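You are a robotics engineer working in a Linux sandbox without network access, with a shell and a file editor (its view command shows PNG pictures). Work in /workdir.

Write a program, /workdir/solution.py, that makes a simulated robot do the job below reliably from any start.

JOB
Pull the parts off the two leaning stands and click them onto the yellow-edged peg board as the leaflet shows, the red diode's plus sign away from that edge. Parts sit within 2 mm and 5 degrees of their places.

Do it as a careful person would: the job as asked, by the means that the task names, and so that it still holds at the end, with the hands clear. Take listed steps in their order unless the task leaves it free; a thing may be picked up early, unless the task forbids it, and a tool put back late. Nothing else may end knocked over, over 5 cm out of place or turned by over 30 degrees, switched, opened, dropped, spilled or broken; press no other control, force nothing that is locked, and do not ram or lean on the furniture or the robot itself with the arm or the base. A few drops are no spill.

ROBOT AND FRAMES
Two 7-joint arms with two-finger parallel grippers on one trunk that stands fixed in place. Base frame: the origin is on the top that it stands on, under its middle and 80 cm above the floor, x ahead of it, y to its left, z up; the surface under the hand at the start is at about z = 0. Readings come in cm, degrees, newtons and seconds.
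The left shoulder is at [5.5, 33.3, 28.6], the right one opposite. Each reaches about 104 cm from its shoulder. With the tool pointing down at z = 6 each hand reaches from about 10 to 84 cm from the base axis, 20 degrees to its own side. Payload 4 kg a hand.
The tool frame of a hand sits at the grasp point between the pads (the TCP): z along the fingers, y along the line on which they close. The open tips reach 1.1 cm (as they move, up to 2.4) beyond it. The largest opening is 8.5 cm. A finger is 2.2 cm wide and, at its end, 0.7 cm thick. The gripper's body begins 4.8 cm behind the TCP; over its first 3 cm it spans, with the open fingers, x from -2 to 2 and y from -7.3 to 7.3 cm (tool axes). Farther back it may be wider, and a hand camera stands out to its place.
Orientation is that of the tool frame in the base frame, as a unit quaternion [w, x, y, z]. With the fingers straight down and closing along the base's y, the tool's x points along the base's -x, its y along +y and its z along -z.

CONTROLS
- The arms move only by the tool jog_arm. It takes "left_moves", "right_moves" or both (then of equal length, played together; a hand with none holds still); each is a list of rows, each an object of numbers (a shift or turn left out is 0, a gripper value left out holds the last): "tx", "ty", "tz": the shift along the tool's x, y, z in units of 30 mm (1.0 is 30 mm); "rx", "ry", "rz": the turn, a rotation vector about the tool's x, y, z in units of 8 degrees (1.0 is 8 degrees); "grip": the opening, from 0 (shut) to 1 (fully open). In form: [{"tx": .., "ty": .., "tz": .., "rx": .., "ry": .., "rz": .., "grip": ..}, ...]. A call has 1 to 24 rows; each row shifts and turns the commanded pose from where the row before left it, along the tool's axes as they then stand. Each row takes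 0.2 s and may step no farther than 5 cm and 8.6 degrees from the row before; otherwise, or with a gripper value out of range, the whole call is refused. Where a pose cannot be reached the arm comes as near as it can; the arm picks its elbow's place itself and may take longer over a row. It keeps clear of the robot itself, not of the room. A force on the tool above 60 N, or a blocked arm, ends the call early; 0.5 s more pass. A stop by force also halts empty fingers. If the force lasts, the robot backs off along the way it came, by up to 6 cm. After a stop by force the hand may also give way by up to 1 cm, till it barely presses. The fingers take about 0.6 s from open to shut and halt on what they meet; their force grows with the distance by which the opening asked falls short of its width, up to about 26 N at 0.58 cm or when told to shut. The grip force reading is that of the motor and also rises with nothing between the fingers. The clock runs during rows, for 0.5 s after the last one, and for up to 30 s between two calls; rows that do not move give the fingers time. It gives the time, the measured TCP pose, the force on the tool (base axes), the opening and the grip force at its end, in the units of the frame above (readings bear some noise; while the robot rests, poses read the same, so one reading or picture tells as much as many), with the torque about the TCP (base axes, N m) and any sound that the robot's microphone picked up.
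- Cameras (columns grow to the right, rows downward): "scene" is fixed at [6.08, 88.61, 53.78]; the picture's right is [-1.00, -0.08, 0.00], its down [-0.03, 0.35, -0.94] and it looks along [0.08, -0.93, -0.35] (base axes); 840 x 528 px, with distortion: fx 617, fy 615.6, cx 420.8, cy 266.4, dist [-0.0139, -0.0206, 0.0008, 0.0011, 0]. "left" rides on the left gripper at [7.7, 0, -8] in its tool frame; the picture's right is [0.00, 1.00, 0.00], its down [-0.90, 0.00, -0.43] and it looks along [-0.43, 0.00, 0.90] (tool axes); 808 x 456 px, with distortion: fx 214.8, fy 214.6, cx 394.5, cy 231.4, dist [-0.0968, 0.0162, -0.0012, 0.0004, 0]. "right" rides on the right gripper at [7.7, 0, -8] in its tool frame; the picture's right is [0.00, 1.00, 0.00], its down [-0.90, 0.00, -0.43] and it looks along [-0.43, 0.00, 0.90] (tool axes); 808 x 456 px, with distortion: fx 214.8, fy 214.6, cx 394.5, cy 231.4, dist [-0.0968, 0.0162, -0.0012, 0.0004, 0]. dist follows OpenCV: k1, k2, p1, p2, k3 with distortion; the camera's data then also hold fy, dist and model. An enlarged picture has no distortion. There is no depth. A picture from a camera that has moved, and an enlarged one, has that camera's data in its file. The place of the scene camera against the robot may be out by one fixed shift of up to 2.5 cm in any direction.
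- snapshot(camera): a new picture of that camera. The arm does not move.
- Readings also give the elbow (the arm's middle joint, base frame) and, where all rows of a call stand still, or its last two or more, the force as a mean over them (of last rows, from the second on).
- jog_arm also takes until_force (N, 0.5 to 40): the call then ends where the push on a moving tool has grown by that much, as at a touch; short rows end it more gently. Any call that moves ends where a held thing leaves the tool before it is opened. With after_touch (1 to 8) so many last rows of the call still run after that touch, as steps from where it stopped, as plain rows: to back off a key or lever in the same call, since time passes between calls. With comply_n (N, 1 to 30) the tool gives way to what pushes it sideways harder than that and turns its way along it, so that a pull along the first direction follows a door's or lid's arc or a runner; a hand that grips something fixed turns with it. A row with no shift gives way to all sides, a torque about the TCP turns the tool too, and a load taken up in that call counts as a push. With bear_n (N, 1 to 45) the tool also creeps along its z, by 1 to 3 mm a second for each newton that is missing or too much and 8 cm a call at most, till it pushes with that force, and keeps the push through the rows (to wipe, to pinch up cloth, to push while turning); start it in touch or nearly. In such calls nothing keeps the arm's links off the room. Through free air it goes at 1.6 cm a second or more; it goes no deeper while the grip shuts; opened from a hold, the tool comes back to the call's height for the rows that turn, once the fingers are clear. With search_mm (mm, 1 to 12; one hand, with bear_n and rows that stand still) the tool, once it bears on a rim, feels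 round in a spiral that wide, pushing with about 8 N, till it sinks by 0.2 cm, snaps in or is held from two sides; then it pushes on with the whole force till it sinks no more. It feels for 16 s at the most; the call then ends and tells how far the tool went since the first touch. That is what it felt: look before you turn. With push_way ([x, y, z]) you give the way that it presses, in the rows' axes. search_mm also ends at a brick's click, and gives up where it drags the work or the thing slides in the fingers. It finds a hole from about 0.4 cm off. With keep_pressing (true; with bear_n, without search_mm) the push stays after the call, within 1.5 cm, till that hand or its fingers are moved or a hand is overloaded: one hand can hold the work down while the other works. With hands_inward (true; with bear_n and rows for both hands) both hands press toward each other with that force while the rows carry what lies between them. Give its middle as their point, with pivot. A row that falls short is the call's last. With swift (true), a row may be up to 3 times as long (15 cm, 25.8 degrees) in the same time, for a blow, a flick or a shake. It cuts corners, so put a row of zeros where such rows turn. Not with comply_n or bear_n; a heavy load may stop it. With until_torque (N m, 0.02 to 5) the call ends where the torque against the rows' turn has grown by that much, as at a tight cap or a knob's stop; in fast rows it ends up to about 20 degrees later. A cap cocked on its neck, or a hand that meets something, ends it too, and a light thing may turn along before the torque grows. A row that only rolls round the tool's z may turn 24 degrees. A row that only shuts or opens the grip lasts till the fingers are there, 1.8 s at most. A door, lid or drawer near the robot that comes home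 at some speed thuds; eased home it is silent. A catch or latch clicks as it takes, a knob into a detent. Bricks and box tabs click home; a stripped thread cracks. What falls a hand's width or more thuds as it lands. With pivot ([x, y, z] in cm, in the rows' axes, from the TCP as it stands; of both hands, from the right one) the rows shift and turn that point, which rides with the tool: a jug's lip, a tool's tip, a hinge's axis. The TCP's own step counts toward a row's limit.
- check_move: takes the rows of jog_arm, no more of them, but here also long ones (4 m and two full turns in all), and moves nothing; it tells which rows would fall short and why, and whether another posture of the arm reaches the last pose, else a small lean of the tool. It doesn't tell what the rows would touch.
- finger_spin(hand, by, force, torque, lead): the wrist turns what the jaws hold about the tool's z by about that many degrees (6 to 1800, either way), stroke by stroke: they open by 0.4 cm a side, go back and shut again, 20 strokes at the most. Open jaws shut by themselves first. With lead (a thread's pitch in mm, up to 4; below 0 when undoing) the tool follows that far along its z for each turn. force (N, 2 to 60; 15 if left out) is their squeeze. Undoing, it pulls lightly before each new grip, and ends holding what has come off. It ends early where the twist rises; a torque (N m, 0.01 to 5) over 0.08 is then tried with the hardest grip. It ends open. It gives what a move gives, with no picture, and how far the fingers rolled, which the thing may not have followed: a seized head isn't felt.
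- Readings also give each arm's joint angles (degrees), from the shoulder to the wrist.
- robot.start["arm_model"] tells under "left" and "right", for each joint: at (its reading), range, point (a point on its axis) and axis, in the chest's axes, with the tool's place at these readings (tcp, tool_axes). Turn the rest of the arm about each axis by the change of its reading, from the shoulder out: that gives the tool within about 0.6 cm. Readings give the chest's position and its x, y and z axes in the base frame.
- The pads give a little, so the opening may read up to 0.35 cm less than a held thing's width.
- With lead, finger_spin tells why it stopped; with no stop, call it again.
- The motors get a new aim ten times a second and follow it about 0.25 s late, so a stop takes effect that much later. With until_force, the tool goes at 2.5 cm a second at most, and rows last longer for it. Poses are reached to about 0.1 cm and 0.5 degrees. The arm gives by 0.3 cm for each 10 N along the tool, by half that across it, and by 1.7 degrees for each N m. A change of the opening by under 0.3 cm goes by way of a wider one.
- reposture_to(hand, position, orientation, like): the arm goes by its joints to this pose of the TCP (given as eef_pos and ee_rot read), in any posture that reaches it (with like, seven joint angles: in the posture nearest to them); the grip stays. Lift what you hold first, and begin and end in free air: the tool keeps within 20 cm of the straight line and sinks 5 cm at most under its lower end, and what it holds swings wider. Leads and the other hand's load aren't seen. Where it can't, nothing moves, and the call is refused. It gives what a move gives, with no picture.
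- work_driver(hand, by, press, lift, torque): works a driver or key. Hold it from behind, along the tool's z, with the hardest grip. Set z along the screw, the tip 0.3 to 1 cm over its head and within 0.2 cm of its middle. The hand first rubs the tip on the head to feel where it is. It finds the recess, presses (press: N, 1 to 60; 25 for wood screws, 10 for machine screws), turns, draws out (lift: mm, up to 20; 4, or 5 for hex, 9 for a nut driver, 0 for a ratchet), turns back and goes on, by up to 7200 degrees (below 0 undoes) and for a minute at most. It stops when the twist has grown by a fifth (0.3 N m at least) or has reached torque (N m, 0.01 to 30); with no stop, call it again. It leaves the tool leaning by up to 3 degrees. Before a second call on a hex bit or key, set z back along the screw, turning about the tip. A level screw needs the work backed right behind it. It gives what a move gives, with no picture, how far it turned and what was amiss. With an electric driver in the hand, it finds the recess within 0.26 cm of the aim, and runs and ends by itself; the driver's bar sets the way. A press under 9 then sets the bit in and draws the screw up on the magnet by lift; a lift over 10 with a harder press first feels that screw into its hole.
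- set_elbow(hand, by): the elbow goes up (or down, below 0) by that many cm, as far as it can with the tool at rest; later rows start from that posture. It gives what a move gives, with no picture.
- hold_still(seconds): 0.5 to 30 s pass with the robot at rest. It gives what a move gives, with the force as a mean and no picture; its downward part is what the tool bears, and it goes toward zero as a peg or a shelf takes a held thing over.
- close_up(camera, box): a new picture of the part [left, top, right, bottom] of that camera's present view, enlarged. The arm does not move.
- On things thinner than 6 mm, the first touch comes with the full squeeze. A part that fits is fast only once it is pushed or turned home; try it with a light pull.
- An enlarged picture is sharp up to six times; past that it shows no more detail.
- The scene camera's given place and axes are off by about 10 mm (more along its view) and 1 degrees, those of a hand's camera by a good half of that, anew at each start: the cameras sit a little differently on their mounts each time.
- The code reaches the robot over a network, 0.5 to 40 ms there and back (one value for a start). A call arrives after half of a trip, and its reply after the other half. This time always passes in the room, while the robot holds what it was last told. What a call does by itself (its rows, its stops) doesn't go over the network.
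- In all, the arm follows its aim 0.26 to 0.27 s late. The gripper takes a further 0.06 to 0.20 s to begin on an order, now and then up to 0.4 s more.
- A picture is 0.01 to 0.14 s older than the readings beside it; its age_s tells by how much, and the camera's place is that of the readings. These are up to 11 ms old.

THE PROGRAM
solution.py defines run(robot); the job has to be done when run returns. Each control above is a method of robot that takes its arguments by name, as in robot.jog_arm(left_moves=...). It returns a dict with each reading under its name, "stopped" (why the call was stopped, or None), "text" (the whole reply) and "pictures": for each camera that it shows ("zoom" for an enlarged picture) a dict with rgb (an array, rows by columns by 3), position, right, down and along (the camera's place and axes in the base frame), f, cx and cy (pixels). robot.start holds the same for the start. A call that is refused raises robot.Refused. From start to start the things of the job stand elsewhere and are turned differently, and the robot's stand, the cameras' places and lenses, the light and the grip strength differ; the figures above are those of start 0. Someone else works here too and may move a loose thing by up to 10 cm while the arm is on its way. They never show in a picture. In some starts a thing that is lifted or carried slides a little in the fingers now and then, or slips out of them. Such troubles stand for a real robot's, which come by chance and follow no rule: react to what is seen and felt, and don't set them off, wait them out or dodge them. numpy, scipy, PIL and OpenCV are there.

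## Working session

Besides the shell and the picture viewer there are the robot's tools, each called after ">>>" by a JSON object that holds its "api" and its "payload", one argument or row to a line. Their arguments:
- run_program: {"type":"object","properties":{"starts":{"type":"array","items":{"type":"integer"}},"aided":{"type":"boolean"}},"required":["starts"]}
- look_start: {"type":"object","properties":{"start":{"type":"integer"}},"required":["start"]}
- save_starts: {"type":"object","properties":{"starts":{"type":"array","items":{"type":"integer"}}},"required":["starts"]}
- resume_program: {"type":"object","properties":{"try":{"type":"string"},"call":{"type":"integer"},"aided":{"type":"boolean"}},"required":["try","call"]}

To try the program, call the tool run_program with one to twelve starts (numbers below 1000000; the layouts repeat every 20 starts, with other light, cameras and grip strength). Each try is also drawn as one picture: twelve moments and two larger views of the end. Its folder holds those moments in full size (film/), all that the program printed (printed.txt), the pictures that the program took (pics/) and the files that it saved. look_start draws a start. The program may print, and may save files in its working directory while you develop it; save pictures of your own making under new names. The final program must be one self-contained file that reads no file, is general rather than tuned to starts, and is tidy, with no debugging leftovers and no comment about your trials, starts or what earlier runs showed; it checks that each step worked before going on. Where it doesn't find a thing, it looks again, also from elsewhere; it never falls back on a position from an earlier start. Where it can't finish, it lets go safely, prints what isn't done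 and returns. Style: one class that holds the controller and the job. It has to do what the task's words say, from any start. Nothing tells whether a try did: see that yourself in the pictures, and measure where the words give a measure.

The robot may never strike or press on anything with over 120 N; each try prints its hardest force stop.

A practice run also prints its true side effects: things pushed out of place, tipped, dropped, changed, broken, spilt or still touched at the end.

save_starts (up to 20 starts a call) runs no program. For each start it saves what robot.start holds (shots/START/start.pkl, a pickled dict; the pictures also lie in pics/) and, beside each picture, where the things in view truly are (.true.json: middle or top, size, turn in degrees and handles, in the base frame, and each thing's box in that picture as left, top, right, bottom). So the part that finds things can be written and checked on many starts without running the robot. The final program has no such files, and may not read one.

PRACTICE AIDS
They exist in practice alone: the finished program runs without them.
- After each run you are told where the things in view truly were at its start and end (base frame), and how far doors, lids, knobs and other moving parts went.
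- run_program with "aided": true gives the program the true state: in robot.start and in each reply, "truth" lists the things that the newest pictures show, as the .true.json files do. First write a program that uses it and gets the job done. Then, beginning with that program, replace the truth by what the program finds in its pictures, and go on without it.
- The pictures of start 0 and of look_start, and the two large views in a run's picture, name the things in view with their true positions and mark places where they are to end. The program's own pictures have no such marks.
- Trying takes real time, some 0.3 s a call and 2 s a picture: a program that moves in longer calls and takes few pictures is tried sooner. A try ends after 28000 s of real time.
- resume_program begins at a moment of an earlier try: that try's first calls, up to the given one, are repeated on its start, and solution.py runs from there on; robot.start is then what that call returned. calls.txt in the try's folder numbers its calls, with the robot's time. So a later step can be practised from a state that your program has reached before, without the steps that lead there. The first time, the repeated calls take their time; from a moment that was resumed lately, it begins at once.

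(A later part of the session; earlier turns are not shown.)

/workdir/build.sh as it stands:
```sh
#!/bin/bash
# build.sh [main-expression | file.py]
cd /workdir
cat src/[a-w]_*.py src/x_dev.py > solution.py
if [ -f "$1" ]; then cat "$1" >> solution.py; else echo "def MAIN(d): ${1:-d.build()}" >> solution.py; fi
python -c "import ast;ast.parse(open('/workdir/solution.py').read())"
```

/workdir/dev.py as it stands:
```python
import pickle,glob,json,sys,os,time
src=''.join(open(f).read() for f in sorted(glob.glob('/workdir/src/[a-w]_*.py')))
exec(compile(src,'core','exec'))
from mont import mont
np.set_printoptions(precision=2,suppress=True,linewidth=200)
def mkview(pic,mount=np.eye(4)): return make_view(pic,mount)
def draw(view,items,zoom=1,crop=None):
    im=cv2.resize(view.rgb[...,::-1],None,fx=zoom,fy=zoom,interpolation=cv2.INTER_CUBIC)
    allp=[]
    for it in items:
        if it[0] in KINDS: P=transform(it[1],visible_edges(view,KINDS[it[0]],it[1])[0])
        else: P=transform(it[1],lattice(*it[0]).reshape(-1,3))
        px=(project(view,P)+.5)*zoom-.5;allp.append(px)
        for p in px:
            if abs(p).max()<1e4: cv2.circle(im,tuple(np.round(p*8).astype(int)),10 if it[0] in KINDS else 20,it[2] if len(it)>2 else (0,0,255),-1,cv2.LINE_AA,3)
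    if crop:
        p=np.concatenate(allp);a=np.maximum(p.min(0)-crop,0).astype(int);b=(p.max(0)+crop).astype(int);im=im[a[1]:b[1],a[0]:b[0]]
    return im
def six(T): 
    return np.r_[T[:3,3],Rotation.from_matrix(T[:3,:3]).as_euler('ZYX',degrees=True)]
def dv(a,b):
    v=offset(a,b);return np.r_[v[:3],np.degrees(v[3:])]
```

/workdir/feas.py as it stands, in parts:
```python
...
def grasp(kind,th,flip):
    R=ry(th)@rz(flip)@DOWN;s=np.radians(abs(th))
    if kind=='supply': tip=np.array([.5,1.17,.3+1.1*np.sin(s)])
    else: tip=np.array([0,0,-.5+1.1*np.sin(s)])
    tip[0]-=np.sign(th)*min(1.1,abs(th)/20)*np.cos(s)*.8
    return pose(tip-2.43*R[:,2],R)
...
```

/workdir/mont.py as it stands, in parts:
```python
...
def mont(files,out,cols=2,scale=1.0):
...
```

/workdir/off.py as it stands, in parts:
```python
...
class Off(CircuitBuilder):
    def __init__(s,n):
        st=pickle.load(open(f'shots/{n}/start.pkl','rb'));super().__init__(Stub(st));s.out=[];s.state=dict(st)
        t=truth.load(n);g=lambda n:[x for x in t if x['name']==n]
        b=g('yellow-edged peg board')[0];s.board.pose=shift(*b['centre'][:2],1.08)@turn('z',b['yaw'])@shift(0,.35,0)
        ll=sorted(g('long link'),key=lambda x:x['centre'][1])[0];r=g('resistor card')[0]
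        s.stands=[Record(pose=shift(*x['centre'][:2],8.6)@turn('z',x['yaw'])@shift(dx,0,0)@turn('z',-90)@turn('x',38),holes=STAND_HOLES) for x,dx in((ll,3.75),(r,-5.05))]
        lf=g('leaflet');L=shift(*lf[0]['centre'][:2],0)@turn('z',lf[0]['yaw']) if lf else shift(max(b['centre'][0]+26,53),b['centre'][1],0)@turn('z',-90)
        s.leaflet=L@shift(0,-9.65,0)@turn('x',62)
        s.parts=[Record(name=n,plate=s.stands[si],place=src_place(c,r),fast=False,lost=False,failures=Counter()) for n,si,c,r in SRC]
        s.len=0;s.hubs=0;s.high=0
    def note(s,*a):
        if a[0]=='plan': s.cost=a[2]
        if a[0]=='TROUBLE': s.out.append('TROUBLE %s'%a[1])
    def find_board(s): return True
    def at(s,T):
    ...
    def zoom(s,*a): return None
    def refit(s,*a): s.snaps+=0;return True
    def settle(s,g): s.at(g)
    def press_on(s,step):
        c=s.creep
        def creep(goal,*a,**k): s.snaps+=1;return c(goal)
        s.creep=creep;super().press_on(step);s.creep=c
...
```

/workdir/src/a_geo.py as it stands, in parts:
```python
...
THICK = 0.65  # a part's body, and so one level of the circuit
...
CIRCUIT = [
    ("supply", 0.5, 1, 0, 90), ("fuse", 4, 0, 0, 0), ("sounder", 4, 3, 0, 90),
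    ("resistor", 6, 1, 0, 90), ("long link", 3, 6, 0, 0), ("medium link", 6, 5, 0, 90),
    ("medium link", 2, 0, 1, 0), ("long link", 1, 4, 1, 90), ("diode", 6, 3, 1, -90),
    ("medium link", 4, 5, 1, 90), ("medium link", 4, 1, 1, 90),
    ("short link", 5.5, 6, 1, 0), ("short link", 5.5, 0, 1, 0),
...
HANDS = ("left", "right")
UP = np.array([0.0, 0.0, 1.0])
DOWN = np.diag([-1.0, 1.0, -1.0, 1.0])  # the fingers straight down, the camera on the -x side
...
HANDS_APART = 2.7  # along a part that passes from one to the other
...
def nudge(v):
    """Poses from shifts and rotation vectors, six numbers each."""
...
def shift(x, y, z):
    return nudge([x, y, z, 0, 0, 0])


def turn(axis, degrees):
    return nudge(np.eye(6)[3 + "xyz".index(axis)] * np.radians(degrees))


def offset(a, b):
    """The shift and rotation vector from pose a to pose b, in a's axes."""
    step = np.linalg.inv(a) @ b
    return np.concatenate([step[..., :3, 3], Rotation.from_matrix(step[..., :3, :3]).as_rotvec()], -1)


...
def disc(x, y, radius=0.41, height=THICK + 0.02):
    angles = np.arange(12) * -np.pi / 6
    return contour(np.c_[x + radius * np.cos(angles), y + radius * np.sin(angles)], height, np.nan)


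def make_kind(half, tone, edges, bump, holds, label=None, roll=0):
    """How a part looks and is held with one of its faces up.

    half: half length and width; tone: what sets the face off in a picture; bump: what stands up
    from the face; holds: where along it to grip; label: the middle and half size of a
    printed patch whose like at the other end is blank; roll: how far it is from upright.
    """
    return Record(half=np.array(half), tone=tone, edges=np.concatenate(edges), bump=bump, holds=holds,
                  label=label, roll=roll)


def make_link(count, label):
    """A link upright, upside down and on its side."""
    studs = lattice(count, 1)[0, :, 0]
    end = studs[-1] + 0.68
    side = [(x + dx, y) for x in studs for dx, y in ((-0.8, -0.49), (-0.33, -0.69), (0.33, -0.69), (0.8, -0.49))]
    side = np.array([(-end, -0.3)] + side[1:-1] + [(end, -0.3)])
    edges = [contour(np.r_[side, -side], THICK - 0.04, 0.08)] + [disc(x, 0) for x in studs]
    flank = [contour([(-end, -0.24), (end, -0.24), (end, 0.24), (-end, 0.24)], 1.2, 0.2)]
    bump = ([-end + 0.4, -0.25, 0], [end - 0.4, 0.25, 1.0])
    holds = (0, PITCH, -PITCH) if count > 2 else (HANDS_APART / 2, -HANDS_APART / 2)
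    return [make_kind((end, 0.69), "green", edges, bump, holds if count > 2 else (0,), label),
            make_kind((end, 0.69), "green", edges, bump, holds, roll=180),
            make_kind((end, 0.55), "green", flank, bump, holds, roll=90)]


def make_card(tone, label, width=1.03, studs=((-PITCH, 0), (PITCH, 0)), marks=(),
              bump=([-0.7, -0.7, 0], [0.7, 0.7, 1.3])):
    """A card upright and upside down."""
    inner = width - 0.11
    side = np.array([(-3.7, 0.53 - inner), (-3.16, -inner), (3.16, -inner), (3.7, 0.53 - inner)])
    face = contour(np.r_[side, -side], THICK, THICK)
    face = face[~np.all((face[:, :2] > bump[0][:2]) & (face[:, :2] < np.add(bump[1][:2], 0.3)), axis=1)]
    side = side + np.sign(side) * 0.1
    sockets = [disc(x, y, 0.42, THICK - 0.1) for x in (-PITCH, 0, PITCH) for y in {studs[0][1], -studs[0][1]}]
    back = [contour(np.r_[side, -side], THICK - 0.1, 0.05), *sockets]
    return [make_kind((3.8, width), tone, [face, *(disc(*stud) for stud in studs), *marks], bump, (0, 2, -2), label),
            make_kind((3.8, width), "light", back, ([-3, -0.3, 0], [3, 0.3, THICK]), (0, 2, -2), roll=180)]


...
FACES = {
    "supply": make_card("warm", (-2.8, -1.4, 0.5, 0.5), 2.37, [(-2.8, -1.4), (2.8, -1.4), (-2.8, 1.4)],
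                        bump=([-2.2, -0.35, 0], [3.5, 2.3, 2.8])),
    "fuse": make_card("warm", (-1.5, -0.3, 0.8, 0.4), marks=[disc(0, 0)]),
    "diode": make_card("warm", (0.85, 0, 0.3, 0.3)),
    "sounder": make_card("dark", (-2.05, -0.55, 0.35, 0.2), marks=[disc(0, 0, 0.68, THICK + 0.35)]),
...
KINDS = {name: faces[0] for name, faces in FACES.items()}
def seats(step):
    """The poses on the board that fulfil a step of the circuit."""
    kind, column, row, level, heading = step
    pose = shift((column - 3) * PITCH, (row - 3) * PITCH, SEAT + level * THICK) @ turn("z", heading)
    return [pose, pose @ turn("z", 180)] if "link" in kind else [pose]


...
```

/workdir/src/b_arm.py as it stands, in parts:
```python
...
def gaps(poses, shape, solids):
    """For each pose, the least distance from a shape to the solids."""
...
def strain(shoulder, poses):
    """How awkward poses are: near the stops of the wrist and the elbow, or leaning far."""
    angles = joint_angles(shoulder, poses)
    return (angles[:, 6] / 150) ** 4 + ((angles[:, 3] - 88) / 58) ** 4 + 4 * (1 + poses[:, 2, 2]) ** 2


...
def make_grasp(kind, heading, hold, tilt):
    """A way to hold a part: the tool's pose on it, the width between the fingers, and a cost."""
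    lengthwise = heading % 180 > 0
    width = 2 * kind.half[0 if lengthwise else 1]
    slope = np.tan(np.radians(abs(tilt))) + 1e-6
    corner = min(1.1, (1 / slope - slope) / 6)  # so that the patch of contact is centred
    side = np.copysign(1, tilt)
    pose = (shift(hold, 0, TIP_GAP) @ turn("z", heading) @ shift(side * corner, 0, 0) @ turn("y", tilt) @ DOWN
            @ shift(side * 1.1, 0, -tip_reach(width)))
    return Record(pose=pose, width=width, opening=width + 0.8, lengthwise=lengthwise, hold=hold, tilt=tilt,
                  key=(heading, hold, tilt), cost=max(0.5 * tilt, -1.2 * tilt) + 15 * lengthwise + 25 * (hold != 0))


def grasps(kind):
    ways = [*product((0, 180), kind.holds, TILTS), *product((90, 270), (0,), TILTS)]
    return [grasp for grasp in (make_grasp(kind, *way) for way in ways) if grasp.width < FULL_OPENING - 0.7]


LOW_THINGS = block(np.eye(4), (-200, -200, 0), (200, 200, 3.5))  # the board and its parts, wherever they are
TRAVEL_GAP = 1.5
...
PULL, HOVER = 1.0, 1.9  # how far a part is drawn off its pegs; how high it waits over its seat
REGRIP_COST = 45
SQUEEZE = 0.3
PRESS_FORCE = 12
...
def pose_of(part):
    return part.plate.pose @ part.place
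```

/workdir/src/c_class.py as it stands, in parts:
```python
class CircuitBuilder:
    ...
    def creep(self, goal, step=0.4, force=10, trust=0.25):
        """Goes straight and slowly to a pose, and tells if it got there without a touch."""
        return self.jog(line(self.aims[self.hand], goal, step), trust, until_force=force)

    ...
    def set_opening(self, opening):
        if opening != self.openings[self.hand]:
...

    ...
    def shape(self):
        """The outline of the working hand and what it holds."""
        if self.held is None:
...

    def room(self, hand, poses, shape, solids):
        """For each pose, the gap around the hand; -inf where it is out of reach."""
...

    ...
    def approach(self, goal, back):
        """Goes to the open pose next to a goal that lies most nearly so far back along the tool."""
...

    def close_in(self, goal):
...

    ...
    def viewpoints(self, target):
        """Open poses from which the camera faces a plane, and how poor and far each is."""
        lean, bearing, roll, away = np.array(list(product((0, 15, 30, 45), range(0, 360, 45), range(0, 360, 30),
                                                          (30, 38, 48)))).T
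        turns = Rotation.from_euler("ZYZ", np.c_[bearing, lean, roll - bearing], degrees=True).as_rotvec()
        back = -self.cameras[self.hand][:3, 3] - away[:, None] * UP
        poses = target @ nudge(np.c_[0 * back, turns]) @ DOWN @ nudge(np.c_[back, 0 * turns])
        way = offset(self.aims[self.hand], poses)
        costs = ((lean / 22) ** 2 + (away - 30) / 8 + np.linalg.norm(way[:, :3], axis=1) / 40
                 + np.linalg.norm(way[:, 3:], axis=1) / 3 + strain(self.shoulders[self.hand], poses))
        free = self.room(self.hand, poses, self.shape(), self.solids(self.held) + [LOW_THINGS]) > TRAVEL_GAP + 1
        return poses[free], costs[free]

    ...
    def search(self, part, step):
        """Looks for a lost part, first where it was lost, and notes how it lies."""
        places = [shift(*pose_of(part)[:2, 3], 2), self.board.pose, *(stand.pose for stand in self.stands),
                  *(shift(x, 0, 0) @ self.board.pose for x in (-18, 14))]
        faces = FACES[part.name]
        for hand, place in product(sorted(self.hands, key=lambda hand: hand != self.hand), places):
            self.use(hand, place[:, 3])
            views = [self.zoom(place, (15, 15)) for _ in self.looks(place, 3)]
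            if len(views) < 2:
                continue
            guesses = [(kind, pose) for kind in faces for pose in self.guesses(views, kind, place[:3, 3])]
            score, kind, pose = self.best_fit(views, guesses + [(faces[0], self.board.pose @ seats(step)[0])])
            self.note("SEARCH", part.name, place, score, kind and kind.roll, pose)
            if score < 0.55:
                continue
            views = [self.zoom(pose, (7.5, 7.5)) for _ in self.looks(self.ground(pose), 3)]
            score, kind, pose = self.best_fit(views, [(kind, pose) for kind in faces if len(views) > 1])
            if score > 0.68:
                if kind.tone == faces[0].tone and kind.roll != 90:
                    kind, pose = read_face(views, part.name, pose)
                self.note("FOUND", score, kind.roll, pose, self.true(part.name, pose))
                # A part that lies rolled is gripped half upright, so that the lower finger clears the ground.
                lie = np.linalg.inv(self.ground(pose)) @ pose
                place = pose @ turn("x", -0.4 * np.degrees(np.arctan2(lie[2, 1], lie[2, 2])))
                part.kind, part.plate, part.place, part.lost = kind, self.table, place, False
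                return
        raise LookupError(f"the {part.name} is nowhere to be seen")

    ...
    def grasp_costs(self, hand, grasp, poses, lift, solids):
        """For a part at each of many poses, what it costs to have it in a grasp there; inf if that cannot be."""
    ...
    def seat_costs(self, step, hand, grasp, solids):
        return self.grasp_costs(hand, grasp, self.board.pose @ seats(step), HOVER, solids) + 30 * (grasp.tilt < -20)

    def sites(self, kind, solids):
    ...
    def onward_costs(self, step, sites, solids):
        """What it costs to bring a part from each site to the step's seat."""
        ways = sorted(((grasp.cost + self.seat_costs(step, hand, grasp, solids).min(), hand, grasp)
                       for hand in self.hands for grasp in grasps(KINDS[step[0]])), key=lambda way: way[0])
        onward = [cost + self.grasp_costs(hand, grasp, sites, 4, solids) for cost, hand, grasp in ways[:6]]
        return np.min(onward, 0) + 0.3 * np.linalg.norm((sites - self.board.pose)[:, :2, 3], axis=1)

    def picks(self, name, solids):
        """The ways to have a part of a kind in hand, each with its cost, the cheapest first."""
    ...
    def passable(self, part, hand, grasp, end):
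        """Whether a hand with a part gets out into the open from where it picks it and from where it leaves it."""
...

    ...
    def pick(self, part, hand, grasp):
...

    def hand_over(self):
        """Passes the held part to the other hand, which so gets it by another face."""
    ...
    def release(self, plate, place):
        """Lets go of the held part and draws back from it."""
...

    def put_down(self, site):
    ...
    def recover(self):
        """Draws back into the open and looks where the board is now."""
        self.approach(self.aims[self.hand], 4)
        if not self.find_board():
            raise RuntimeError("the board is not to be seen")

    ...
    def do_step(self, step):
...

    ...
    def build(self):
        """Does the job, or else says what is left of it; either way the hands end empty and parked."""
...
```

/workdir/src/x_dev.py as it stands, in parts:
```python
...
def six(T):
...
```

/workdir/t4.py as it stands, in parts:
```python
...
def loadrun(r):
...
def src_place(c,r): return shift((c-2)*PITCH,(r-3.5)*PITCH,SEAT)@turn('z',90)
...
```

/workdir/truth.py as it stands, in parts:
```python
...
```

View /workdir/v/a.png

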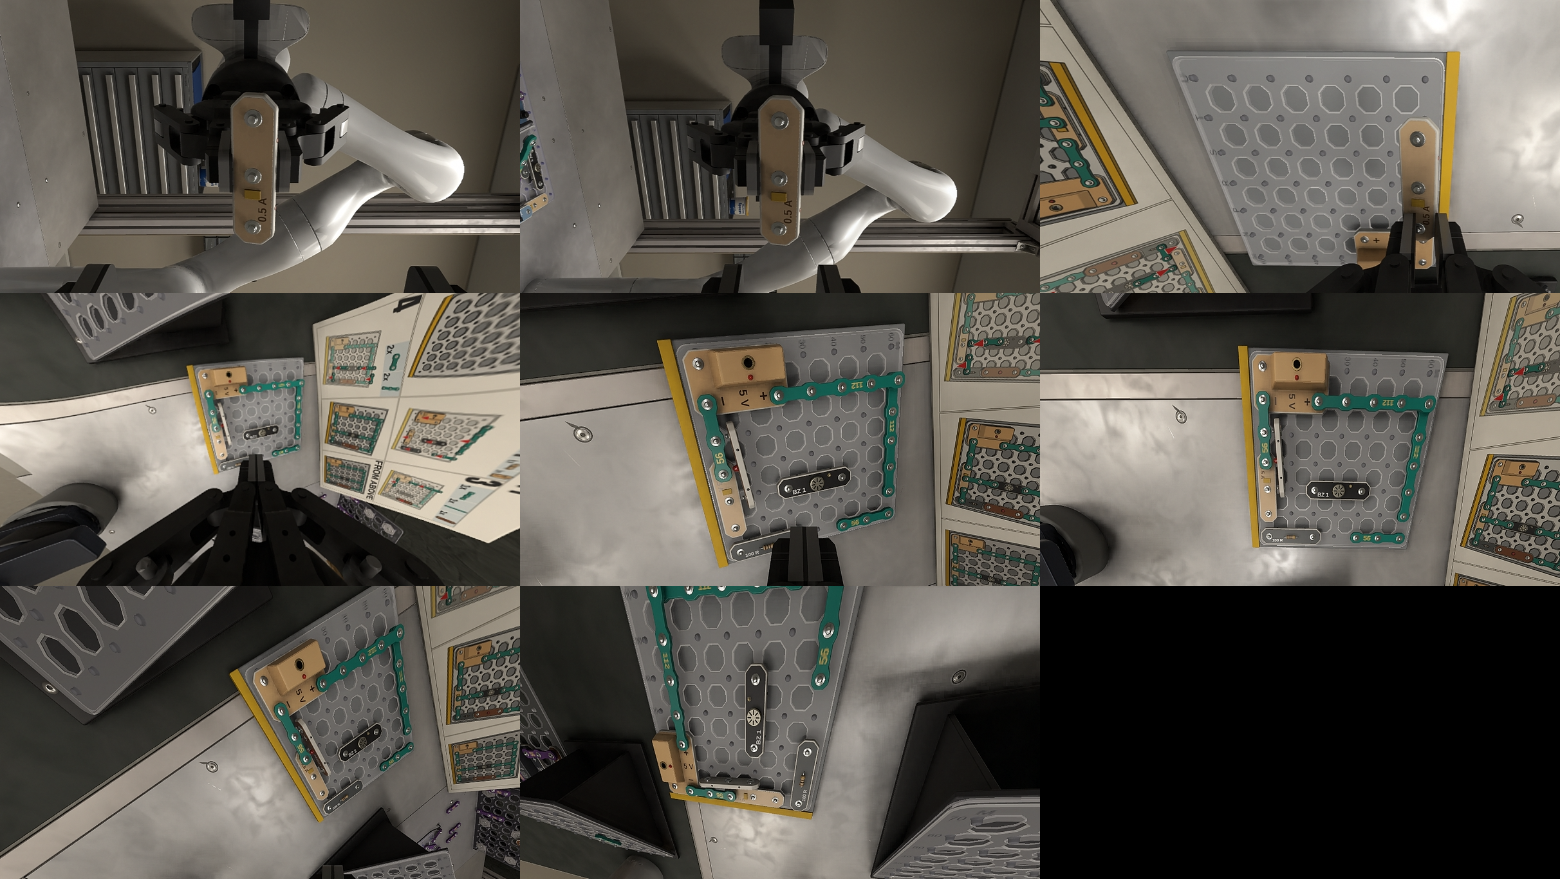

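```bash
cd /workdir; python - <<'E'
s=open('off.py').read()
s=s.replace("Record(name=n,plate=s.stands[si],place=src_place(c,r),fast=False,lost=False,failures=Counter())","Record(name=n,kind=KINDS[n],plate=s.stands[si],place=src_place(c,r),fast=False,lost=False)")
s=s.replace("s.len=0;","s.hands=HANDS;s.len=0;")
s=s.replace("s.snaps+=0;return True","return True").replace("s.snaps+=1;","s.snapped=True;")
open('off.py','w').write(s)
E
cat > t15.py <<'E'
from off import *
o=Off(11)
for step in CIRCUIT[:5]: o.do_step(step)
print(o.out)
step=CIRCUIT[5]
part=[p for p in o.parts if p.name=='medium link'][1]
o.hand='left';o.held=part;o.grasp=make_grasp(part.kind,180,-2.67,0);o.grip=np.linalg.inv(o.grasp.pose)
solids=o.solids(part)
sites=o.sites(part.kind,solids);print(len(sites))
on=o.onward_costs(step,sites,solids);gc=o.grasp_costs('left',o.grasp,sites,4,solids)
print(np.isfinite(on).sum(),np.isfinite(gc).sum(),np.isfinite(on+gc).sum())
ways = sorted(((grasp.cost + o.seat_costs(step, hand, grasp, solids).min(), hand, grasp) for hand in o.hands for grasp in grasps(KINDS[step[0]])), key=lambda way: way[0])
for c,h,g in ways[:12]: print(round(c,1),h,g.key,np.isfinite(o.grasp_costs(h,g,sites,4,solids)).sum())
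for i in (on+gc).argsort()[:8]: print(six(sites[i]),on[i],gc[i],o.passable(part,'left',o.grasp,sites[i]))
E
python t15.py; python - <<'E'
from t4 import *
L=loadrun('028_start53')
ims=[]
for v in L['views']:
    if 86<v.n<=123 and v.tag in('search','<listcomp>'): print(v.n,v.tag,six(v.pose));ims.append(v.rgb[...,::-1])
mont([cv2.resize(i,None,fx=520/max(i.shape[:2]),fy=520/max(i.shape[:2])) for i in ims],'v/a.png',3)
E
```

```text
['sup:l24=33', 'fus:lL24=49', 'sou:l-12=19', 'res:l24=96>T(12,17)', 'res:rL0=20', 'lon:r0=5']
140
116 12 10
30.6 right (90, 0, -12) 56
30.6 right (270, 0, -12) 56
32.0 left (90, 0, -12) 5
32.0 left (270, 0, -12) 5
47.8 left (270, 0, 36) 48
47.8 left (90, 0, 36) 48
54.2 left (90, 0, 46) 46
54.2 left (270, 0, 46) 46
76.8 left (90, 0, -24) 7
76.8 left (270, 0, -24) 7
84.9 right (90, 0, -24) 54
84.9 right (270, 0, -24) 54
[ 42.5   23.09   0.   -90.     0.     0.  ] 36.99292622786969 1.0608028219991712 True
[ 42.5   26.09   0.   -90.     0.     0.  ] 37.362089761444956 1.243958278471825 True
[42.5  23.09  0.   90.    0.    0.  ] 36.99292622786969 2.1045350488688443 True
[42.5  26.09  0.   90.    0.    0.  ] 37.362089761444956 1.9576425500614725 True
[ 42.5   29.09   0.   -90.     0.     0.  ] 38.535587677054664 1.4178727100669437 True
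[ 42.5   32.09   0.   -90.     0.     0.  ] 38.50957866425919 1.579496186774773 True
[42.5  32.09  0.   90.    0.    0.  ] 38.50957866425919 1.6703608520651785 True
[42.5  35.09  0.   90.    0.    0.  ] 38.81234433490444 1.5159415124822377 True
94 search [ 29.14  30.97  32.34  -0.16  -0.11 153.93]
99 search [ 17.67  19.54  28.    94.15 -20.71 131.91]
105 search [  40.45   19.04   27.89 -121.9     7.77  124.86]
109 search [ 22.58  31.36  32.56 -32.79  -7.29 158.13]
116 search [  8.98  15.7   22.44 128.76  -1.7  106.62]
122 search [ -4.2   32.67  25.53  -2.6  -53.24 153.94]
```

View /workdir/v/a.png

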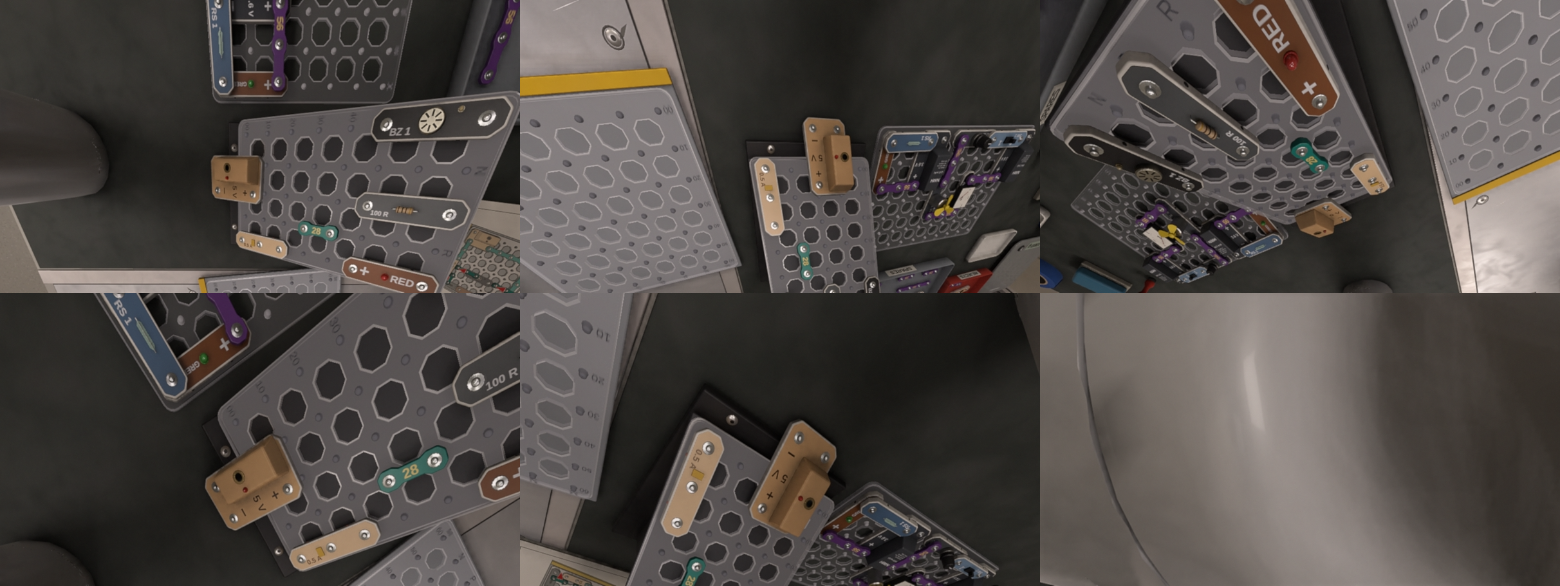

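```bash
cd /workdir; grep -h "end:" runs/026_*/log.txt | cut -c1-200; python - <<'E'
p='src/a_geo.py';s=open(p).read()
old=s[s.index('def make_kind('):s.index('def make_link(')]
new='''def make_kind(half, tone, edges, bump, holds, label=None, roll=0, core=np.inf):
    """How a part looks and is held with one of its faces up.

    half: half length and width; tone: what sets the face off in a picture; bump: what stands out
    from the body; holds: where along it to grip; label: the middle and half size of a printed patch
    whose like at the other end is blank; roll: how far it is from upright; core: how far from its
    middle a grip is firm enough to press it on.
    """
    return Record(half=np.array(half), tone=tone, edges=np.concatenate(edges), bump=bump, holds=holds,
                  label=label, roll=roll, core=core)


'''
s=s.replace(old,new)
s=s.replace('''              bump=([-0.7, -0.7, 0], [0.7, 0.7, 1.3])):''','''              bump=([-0.7, -0.7, 0], [0.7, 0.7, 1.3]), hold=HANDS_APART, core=1.0):''')
s=s.replace('''    return [make_kind((3.8, width), tone, [face, *(disc(*stud) for stud in studs), *marks], bump, (0, 2, -2), label),
            make_kind((3.8, width), "light", back, ([-3, -0.3, 0], [3, 0.3, THICK]), (0, 2, -2), roll=180)]
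''','''    front, holds = [face, *(disc(*stud) for stud in studs), *marks], (0, hold, -hold)
    x, y, z = np.abs(bump).max(0)
    return [make_kind((3.8, width), tone, front, bump, holds, label, core=core),
            make_kind((3.8, width), "light", back, ([-x, -y, THICK - z], [x, y, THICK]), holds, roll=180)]
''')
s=s.replace('''[3.5, 2.3, 2.8])),''','''[3.5, 2.3, 2.8]), hold=2, core=3),''')
open(p,'w').write(s)

p='src/b_arm.py';s=open(p).read()
s=s.replace('''    return Record(pose=pose, width=width, opening=width + 0.8, lengthwise=lengthwise, hold=hold, tilt=tilt,
                  key=(heading, hold, tilt), cost=max(0.5 * tilt, -1.2 * tilt) + 15 * lengthwise + 25 * (hold != 0))
''','''    apt = (hold == 0) == (kind.roll == 0)  # a part to be turned over needs its middle free for the other hand
    return Record(pose=pose, width=width, opening=width + 0.8, lengthwise=lengthwise, hold=hold, tilt=tilt,
                  key=(heading, hold, tilt), cost=max(0.5 * tilt, -1.2 * tilt) + (15 if lengthwise else 25 * (not apt)))
''')
s=s.replace('''REGRIP_COST = 45
''','''REGRIP_COST, LAST_RESORT = 45, 300
''')
open(p,'w').write(s)

p='src/c_class.py';s=open(p).read()
s=s.replace('''        back = -self.cameras[self.hand][:3, 3] - away[:, None] * UP
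        poses = target @ nudge(np.c_[0 * back, turns]) @ DOWN @ nudge(np.c_[back, 0 * turns])
        way = offset(self.aims[self.hand], poses)
        costs = ((lean / 22) ** 2 + (away - 30) / 8 + np.linalg.norm(way[:, :3], axis=1) / 40
                 + np.linalg.norm(way[:, 3:], axis=1) / 3 + strain(self.shoulders[self.hand], poses))
        free = self.room(self.hand, poses, self.shape(), self.solids(self.held) + [LOW_THINGS]) > TRAVEL_GAP + 1
''','''        sights, solids = target @ nudge(np.c_[0 * turns, turns]), self.solids(self.held)
        poses = sights @ DOWN @ nudge(np.c_[-self.cameras[self.hand][:3, 3] - away[:, None] * UP, 0 * turns])
        way = offset(self.aims[self.hand], poses)
        hidden = gaps(sights, np.array([(0, 0, z, 0.2 * z) for z in range(5, 30, 4)]), solids) < 0
        costs = ((lean / 22) ** 2 + (away - 30) / 8 + np.linalg.norm(way[:, :3], axis=1) / 40 + 5 * hidden
                 + np.linalg.norm(way[:, 3:], axis=1) / 3 + strain(self.shoulders[self.hand], poses))
        free = self.room(self.hand, poses, self.shape(), solids + [LOW_THINGS]) > TRAVEL_GAP + 1
''')
s=s.replace("if kind.tone == faces[0].tone and kind.roll != 90:","if kind.roll != 90:")
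s=s.replace('''        return self.grasp_costs(hand, grasp, self.board.pose @ seats(step), HOVER, solids) + 30 * (grasp.tilt < -20)
''','''        costs = self.grasp_costs(hand, grasp, self.board.pose @ seats(step), HOVER, solids)
        return costs + 30 * (grasp.tilt < -20) + LAST_RESORT * (abs(grasp.hold) > KINDS[step[0]].core)
''')
s=s.replace('''in ways[:6]]
        return np.min(onward, 0) + 0.3''','''in ways[:10]]
        return np.min(onward, 0).clip(max=LAST_RESORT) + 0.3''')
s=s.replace('''        """Draws back into the open and looks where the board is now."""
''','''        """Draws back into the open and looks where the board is now."""
        if self.held is None and self.openings[self.hand] == 0:
            self.set_opening(self.grasp.opening)
''')
open(p,'w').write(s)
E
cat > e6.py <<'E'
class Flip(Dev):
    def do_step(s,step):
        i=CIRCUIT.index(step);name=step[0]
        try:
            if i in (5,6,9,12): s.side(step)
            elif i in (0,1,2,3,4,8,11): s.flip(step)
        except RuntimeError as e:
            s.note('PRELUDE TROUBLE',e)
            if s.held is not None: s.held.kind=KINDS[name] if s.hand==s.first else s.held.kind
            s.recover()
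        super().do_step(step)
    def flip(s,step):
        s.failures=Counter()
        _,part,hand,g=s.picks(step[0],s.solids(None))[0];s.first=hand
        s.pick(part,hand,g);part.kind=FACES[part.name][1]
        s.hand_over()
        solids=s.solids(part);sites=s.sites(part.kind,solids)@shift(0,0,-part.kind.bump[0][2]+.4)
        c=s.grasp_costs(s.hand,s.grasp,sites,4,solids)+np.random.default_rng(s.robot.n).uniform(0,15,len(sites))
        s.put_down(sites[c.argmin()]);s.approach(s.aims[s.hand],4);part.lost=True;s.note('DROP flipped',part.name,pose_of(part))
    def side(s,step):
        s.failures=Counter()
        for _,part,hand,g in s.picks(step[0],s.solids(None)):
            if g.lengthwise and abs(g.tilt)>40:
                solids=s.solids(part);sites=s.sites(part.kind,solids)
                sites=np.concatenate([sites@shift(0,0,.75)@turn('x',a) for a in(90,-90)])
                c=s.grasp_costs(hand,g,sites,0,solids)+np.random.default_rng(s.robot.n).uniform(0,15,len(sites))
                if np.isfinite(c.min()): break
        else: return s.note('no side')
        s.first=hand;s.pick(part,hand,g);site=sites[c.argmin()]
        up=lambda h:shift(0,0,h)@site@np.linalg.inv(s.grip)
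        s.approach(up(1),3);s.close_in(up(1));s.creep(up(-.3),.15,3);s.release(s.table,site);s.approach(s.aims[s.hand],4);part.lost=True;s.note('DROP side',part.name,site)
def MAIN(d):
    d.__class__=Flip
    d.build()
E
./build.sh e6.py; (python off.py 0 1 2 3 4 5 6 7 8 9 > f0.txt &  python off.py 10 11 12 13 14 15 16 17 18 19 > f1.txt; wait); cat f0.txt f1.txt | cut -c1-260
```

```text
[563 892 r] end: real 1377 s, lowest elbow 45 {'reposture_to': 104.8, 'snapshot': 39.0, 'close_up': 134.9, 'check_move': 88.2, 'jog_arm': 810.5, 'set_elbow': 62.6} cpu 123
[608 979 r] end: real 1621 s, lowest elbow 51 {'reposture_to': 86.1, 'snapshot': 39.5, 'close_up': 142.1, 'check_move': 117.8, 'jog_arm': 979.1, 'set_elbow': 71.5} cpu 161
[577 962 l] end: real 1568 s, lowest elbow 41 {'reposture_to': 110.0, 'snapshot': 41.2, 'close_up': 139.7, 'check_move': 111.0, 'jog_arm': 917.0, 'set_elbow': 62.2} cpu 162
[266 422 l] end: real 772 s, lowest elbow 47 {'reposture_to': 50.6, 'snapshot': 41.3, 'close_up': 75.5, 'check_move': 52.6, 'jog_arm': 421.9, 'set_elbow': 44.7} cpu 70
[573 970 l] end: real 1512 s, lowest elbow 40 {'reposture_to': 100.8, 'snapshot': 35.9, 'close_up': 127.3, 'check_move': 95.9, 'jog_arm': 902.9, 'set_elbow': 68.1} cpu 154
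[666 1099 l] end: real 1900 s, lowest elbow 40 {'reposture_to': 142.8, 'snapshot': 45.2, 'close_up': 153.2, 'check_move': 185.6, 'jog_arm': 1063.1, 'set_elbow': 82.9} cpu 204
[595 883 r] end: real 1429 s, lowest elbow 45 {'reposture_to': 92.2, 'snapshot': 41.0, 'close_up': 129.5, 'check_move': 142.1, 'jog_arm': 786.7, 'set_elbow': 60.6} cpu 150
[510 806 r] end: real 1286 s, lowest elbow 47 {'reposture_to': 82.1, 'snapshot': 37.0, 'check_move': 80.6, 'jog_arm': 775.7, 'set_elbow': 56.9, 'close_up': 122.1} cpu 116
Still running in the background as job /tmp/bash_jobs.1000/d84b9ae41aa5 (pid 6147).
```

```bash
cd /workdir; cat f0.txt f1.txt | cut -c1-300; top -bn1 | head -12
```

```text
0 sup:r-42=134>T(17,0) sup:lL-12=35 fus:r0=5 sou:r24=22 res:r24=83>T(17,9) res:rL0=16 lon:r0=5 med:rL-12=32 med:l0=7 lon:l12=14 dio:rL-12=39 med:l0=5 med:l0=2 sho:l0=5 sho:r24=26 high 21 112s
1 sup:lL0=30 fus:lL24=47 sou:l0=10 res:lL-12=37 lon:r24=20 med:r0=9 med:r12=10 lon:l36=58 (nf) HUB! dio:lL12=35 med:l0=5 med:r0=13 sho:r12=9 sho:l36=45 high 32 197s
2 sup:r12=10 fus:r0=2 sou:r0=4 res:r12=14 lon:l0=5 med:lL-12=33 med:l0=4 lon:l0=3 dio:rL0=30 med:r0=4 med:l0=7 sho:l0=5 sho:r0=6 high 21 118s
3 sup:l12=27 fus:l36=43 sou:l0=11 (nf) res:l-12=21 lon:l0=7 med:r24=19 med:r12=8 lon:l24=32 dio:lL-12=37 med:l0=4 med:r0=7 sho:r0=3 sho:l36=43 high 21 144s
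4 sup:lL24=126>T(37,31) sup:rL0=30 fus:lL46=130>T(10,19) (nf) HUB! fus:r0=17 sou:lL36=62 (nf) HUB! res:lL24=53 (nf) lon:r0=14 med:r-12=20 med:r0=2 lon:r12=8 dio:rL36=38 med:r0=3 med:l36=36 sho:r46=78 sho:l46=52 high 32 177s
5 sup:r46=36 fus:r0=1 sou:r12=15 res:r46=40 lon:l0=5 med:l0=1 med:l0=2 lon:l0=2 dio:r0=5 med:l0=5 med:l0=2 sho:l0=1 sho:r-12=20 high 26 124s
10 sup:r24=18 fus:r0=1 sou:r0=4 res:r0=3 lon:l0=5 med:lL-12=33 med:l0=4 lon:l0=2 dio:l12=13 med:l0=2 med:l12=10 sho:l-12=18 sho:r0=6 high 21 85s
11 sup:l24=33 fus:lL24=49 sou:l-12=19 res:l24=96>T(12,17) res:rL0=20 lon:r0=5 med:rL-12=32 med:r0=3 lon:r12=13 dio:l24=117>T(12,17) dio:rL-12=34 med:r0=3 med:r24=17 sho:r0=2 sho:l24=34 high 23 143s
12 sup:r-42o=161>T(20,0) sup:rL-12=35 fus:r-12=20 sou:r24=25 res:r24=20 lon:l0=5 med:l0=1 med:l0=4 lon:l0=2 dio:r12=11 med:l0=5 med:l24=20 sho:l12=7 sho:r36=33 high 25 132s
13 sup:r24=20 fus:r12=8 sou:r0=7 res:r0=3 lon:r0=5 med:r12=8 med:r0=4 lon:l0=6 dio:r0=6 med:l0=5 med:l0=3 sho:l0=6 sho:r12=13 high 18 106s
14 sup:lL24=63 fus:lL24=50 sou:l0=14 res:l24=96>T(17,18) res:rL0=19 lon:r12=7 med:rL-12=34 med:r0=4 lon:r24=20 dio:l24=103>T(17,18) dio:rL0=20 med:r0=4 med:r0=2 sho:r0=2 sho:l36=42 high 23 136s
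15 sup:l36o=69 fus:lL36=58 (nf) HUB! sou:l24=29 res:l24=32 lon:r0=8 med:r0=2 med:l46=62 lon:r12=18 dio:lL24=54 (nf) HUB! med:r0=6 med:r0=2 sho:r0=2 sho:l36=45 high 35 145s
16 sup:rL-36=94 fus:rL24=33 sou:r12=17 res:r12=12 lon:l0=5 med:lL0=20 med:l0=3 lon:l0=2 dio:r0=6 med:r0=3 med:r0=5 sho:l0=9 sho:r24=26 high 19 110s
top - 07:14:30 up  8:26,  0 users,  load average: 2.06, 1.97, 1.42
Tasks: 85 total, 3 running, 82 sleep, 0 d-sleep, 0 stopped, 0 zombie
%Cpu(s): 95.5 us,  4.5 sy,  0.0 ni,  0.0 id,  0.0 wa,  0.0 hi,  0.0 si,  0.0 st 
MiB Mem :   3984.8 total,   3433.3 free,    460.1 used,    316.0 buff/cache     
MiB Swap:      0.0 total,      0.0 free,      0.0 used.   3524.7 avail Mem 

  PID USER      PR  NI    VIRT    RES    SHR S  %CPU  %MEM     TIME+ COMMAND
 6159 agent     20   0  502620 115548  45928 R  99.0   2.8  14:41.05 python3.13
 6158 agent     20   0  492004 104760  45952 R  94.2   2.6  14:35.78 python3.13
    1 root      10 -10   68464  13976  10040 S   0.0   0.3   2:32.61 process_a+
    2 root      20   0       0      0      0 S   0.0   0.0   0:00.01 kthreadd
    3 root      20   0       0      0      0 S   0.0   0.0   0:00.00 pool_work+
```

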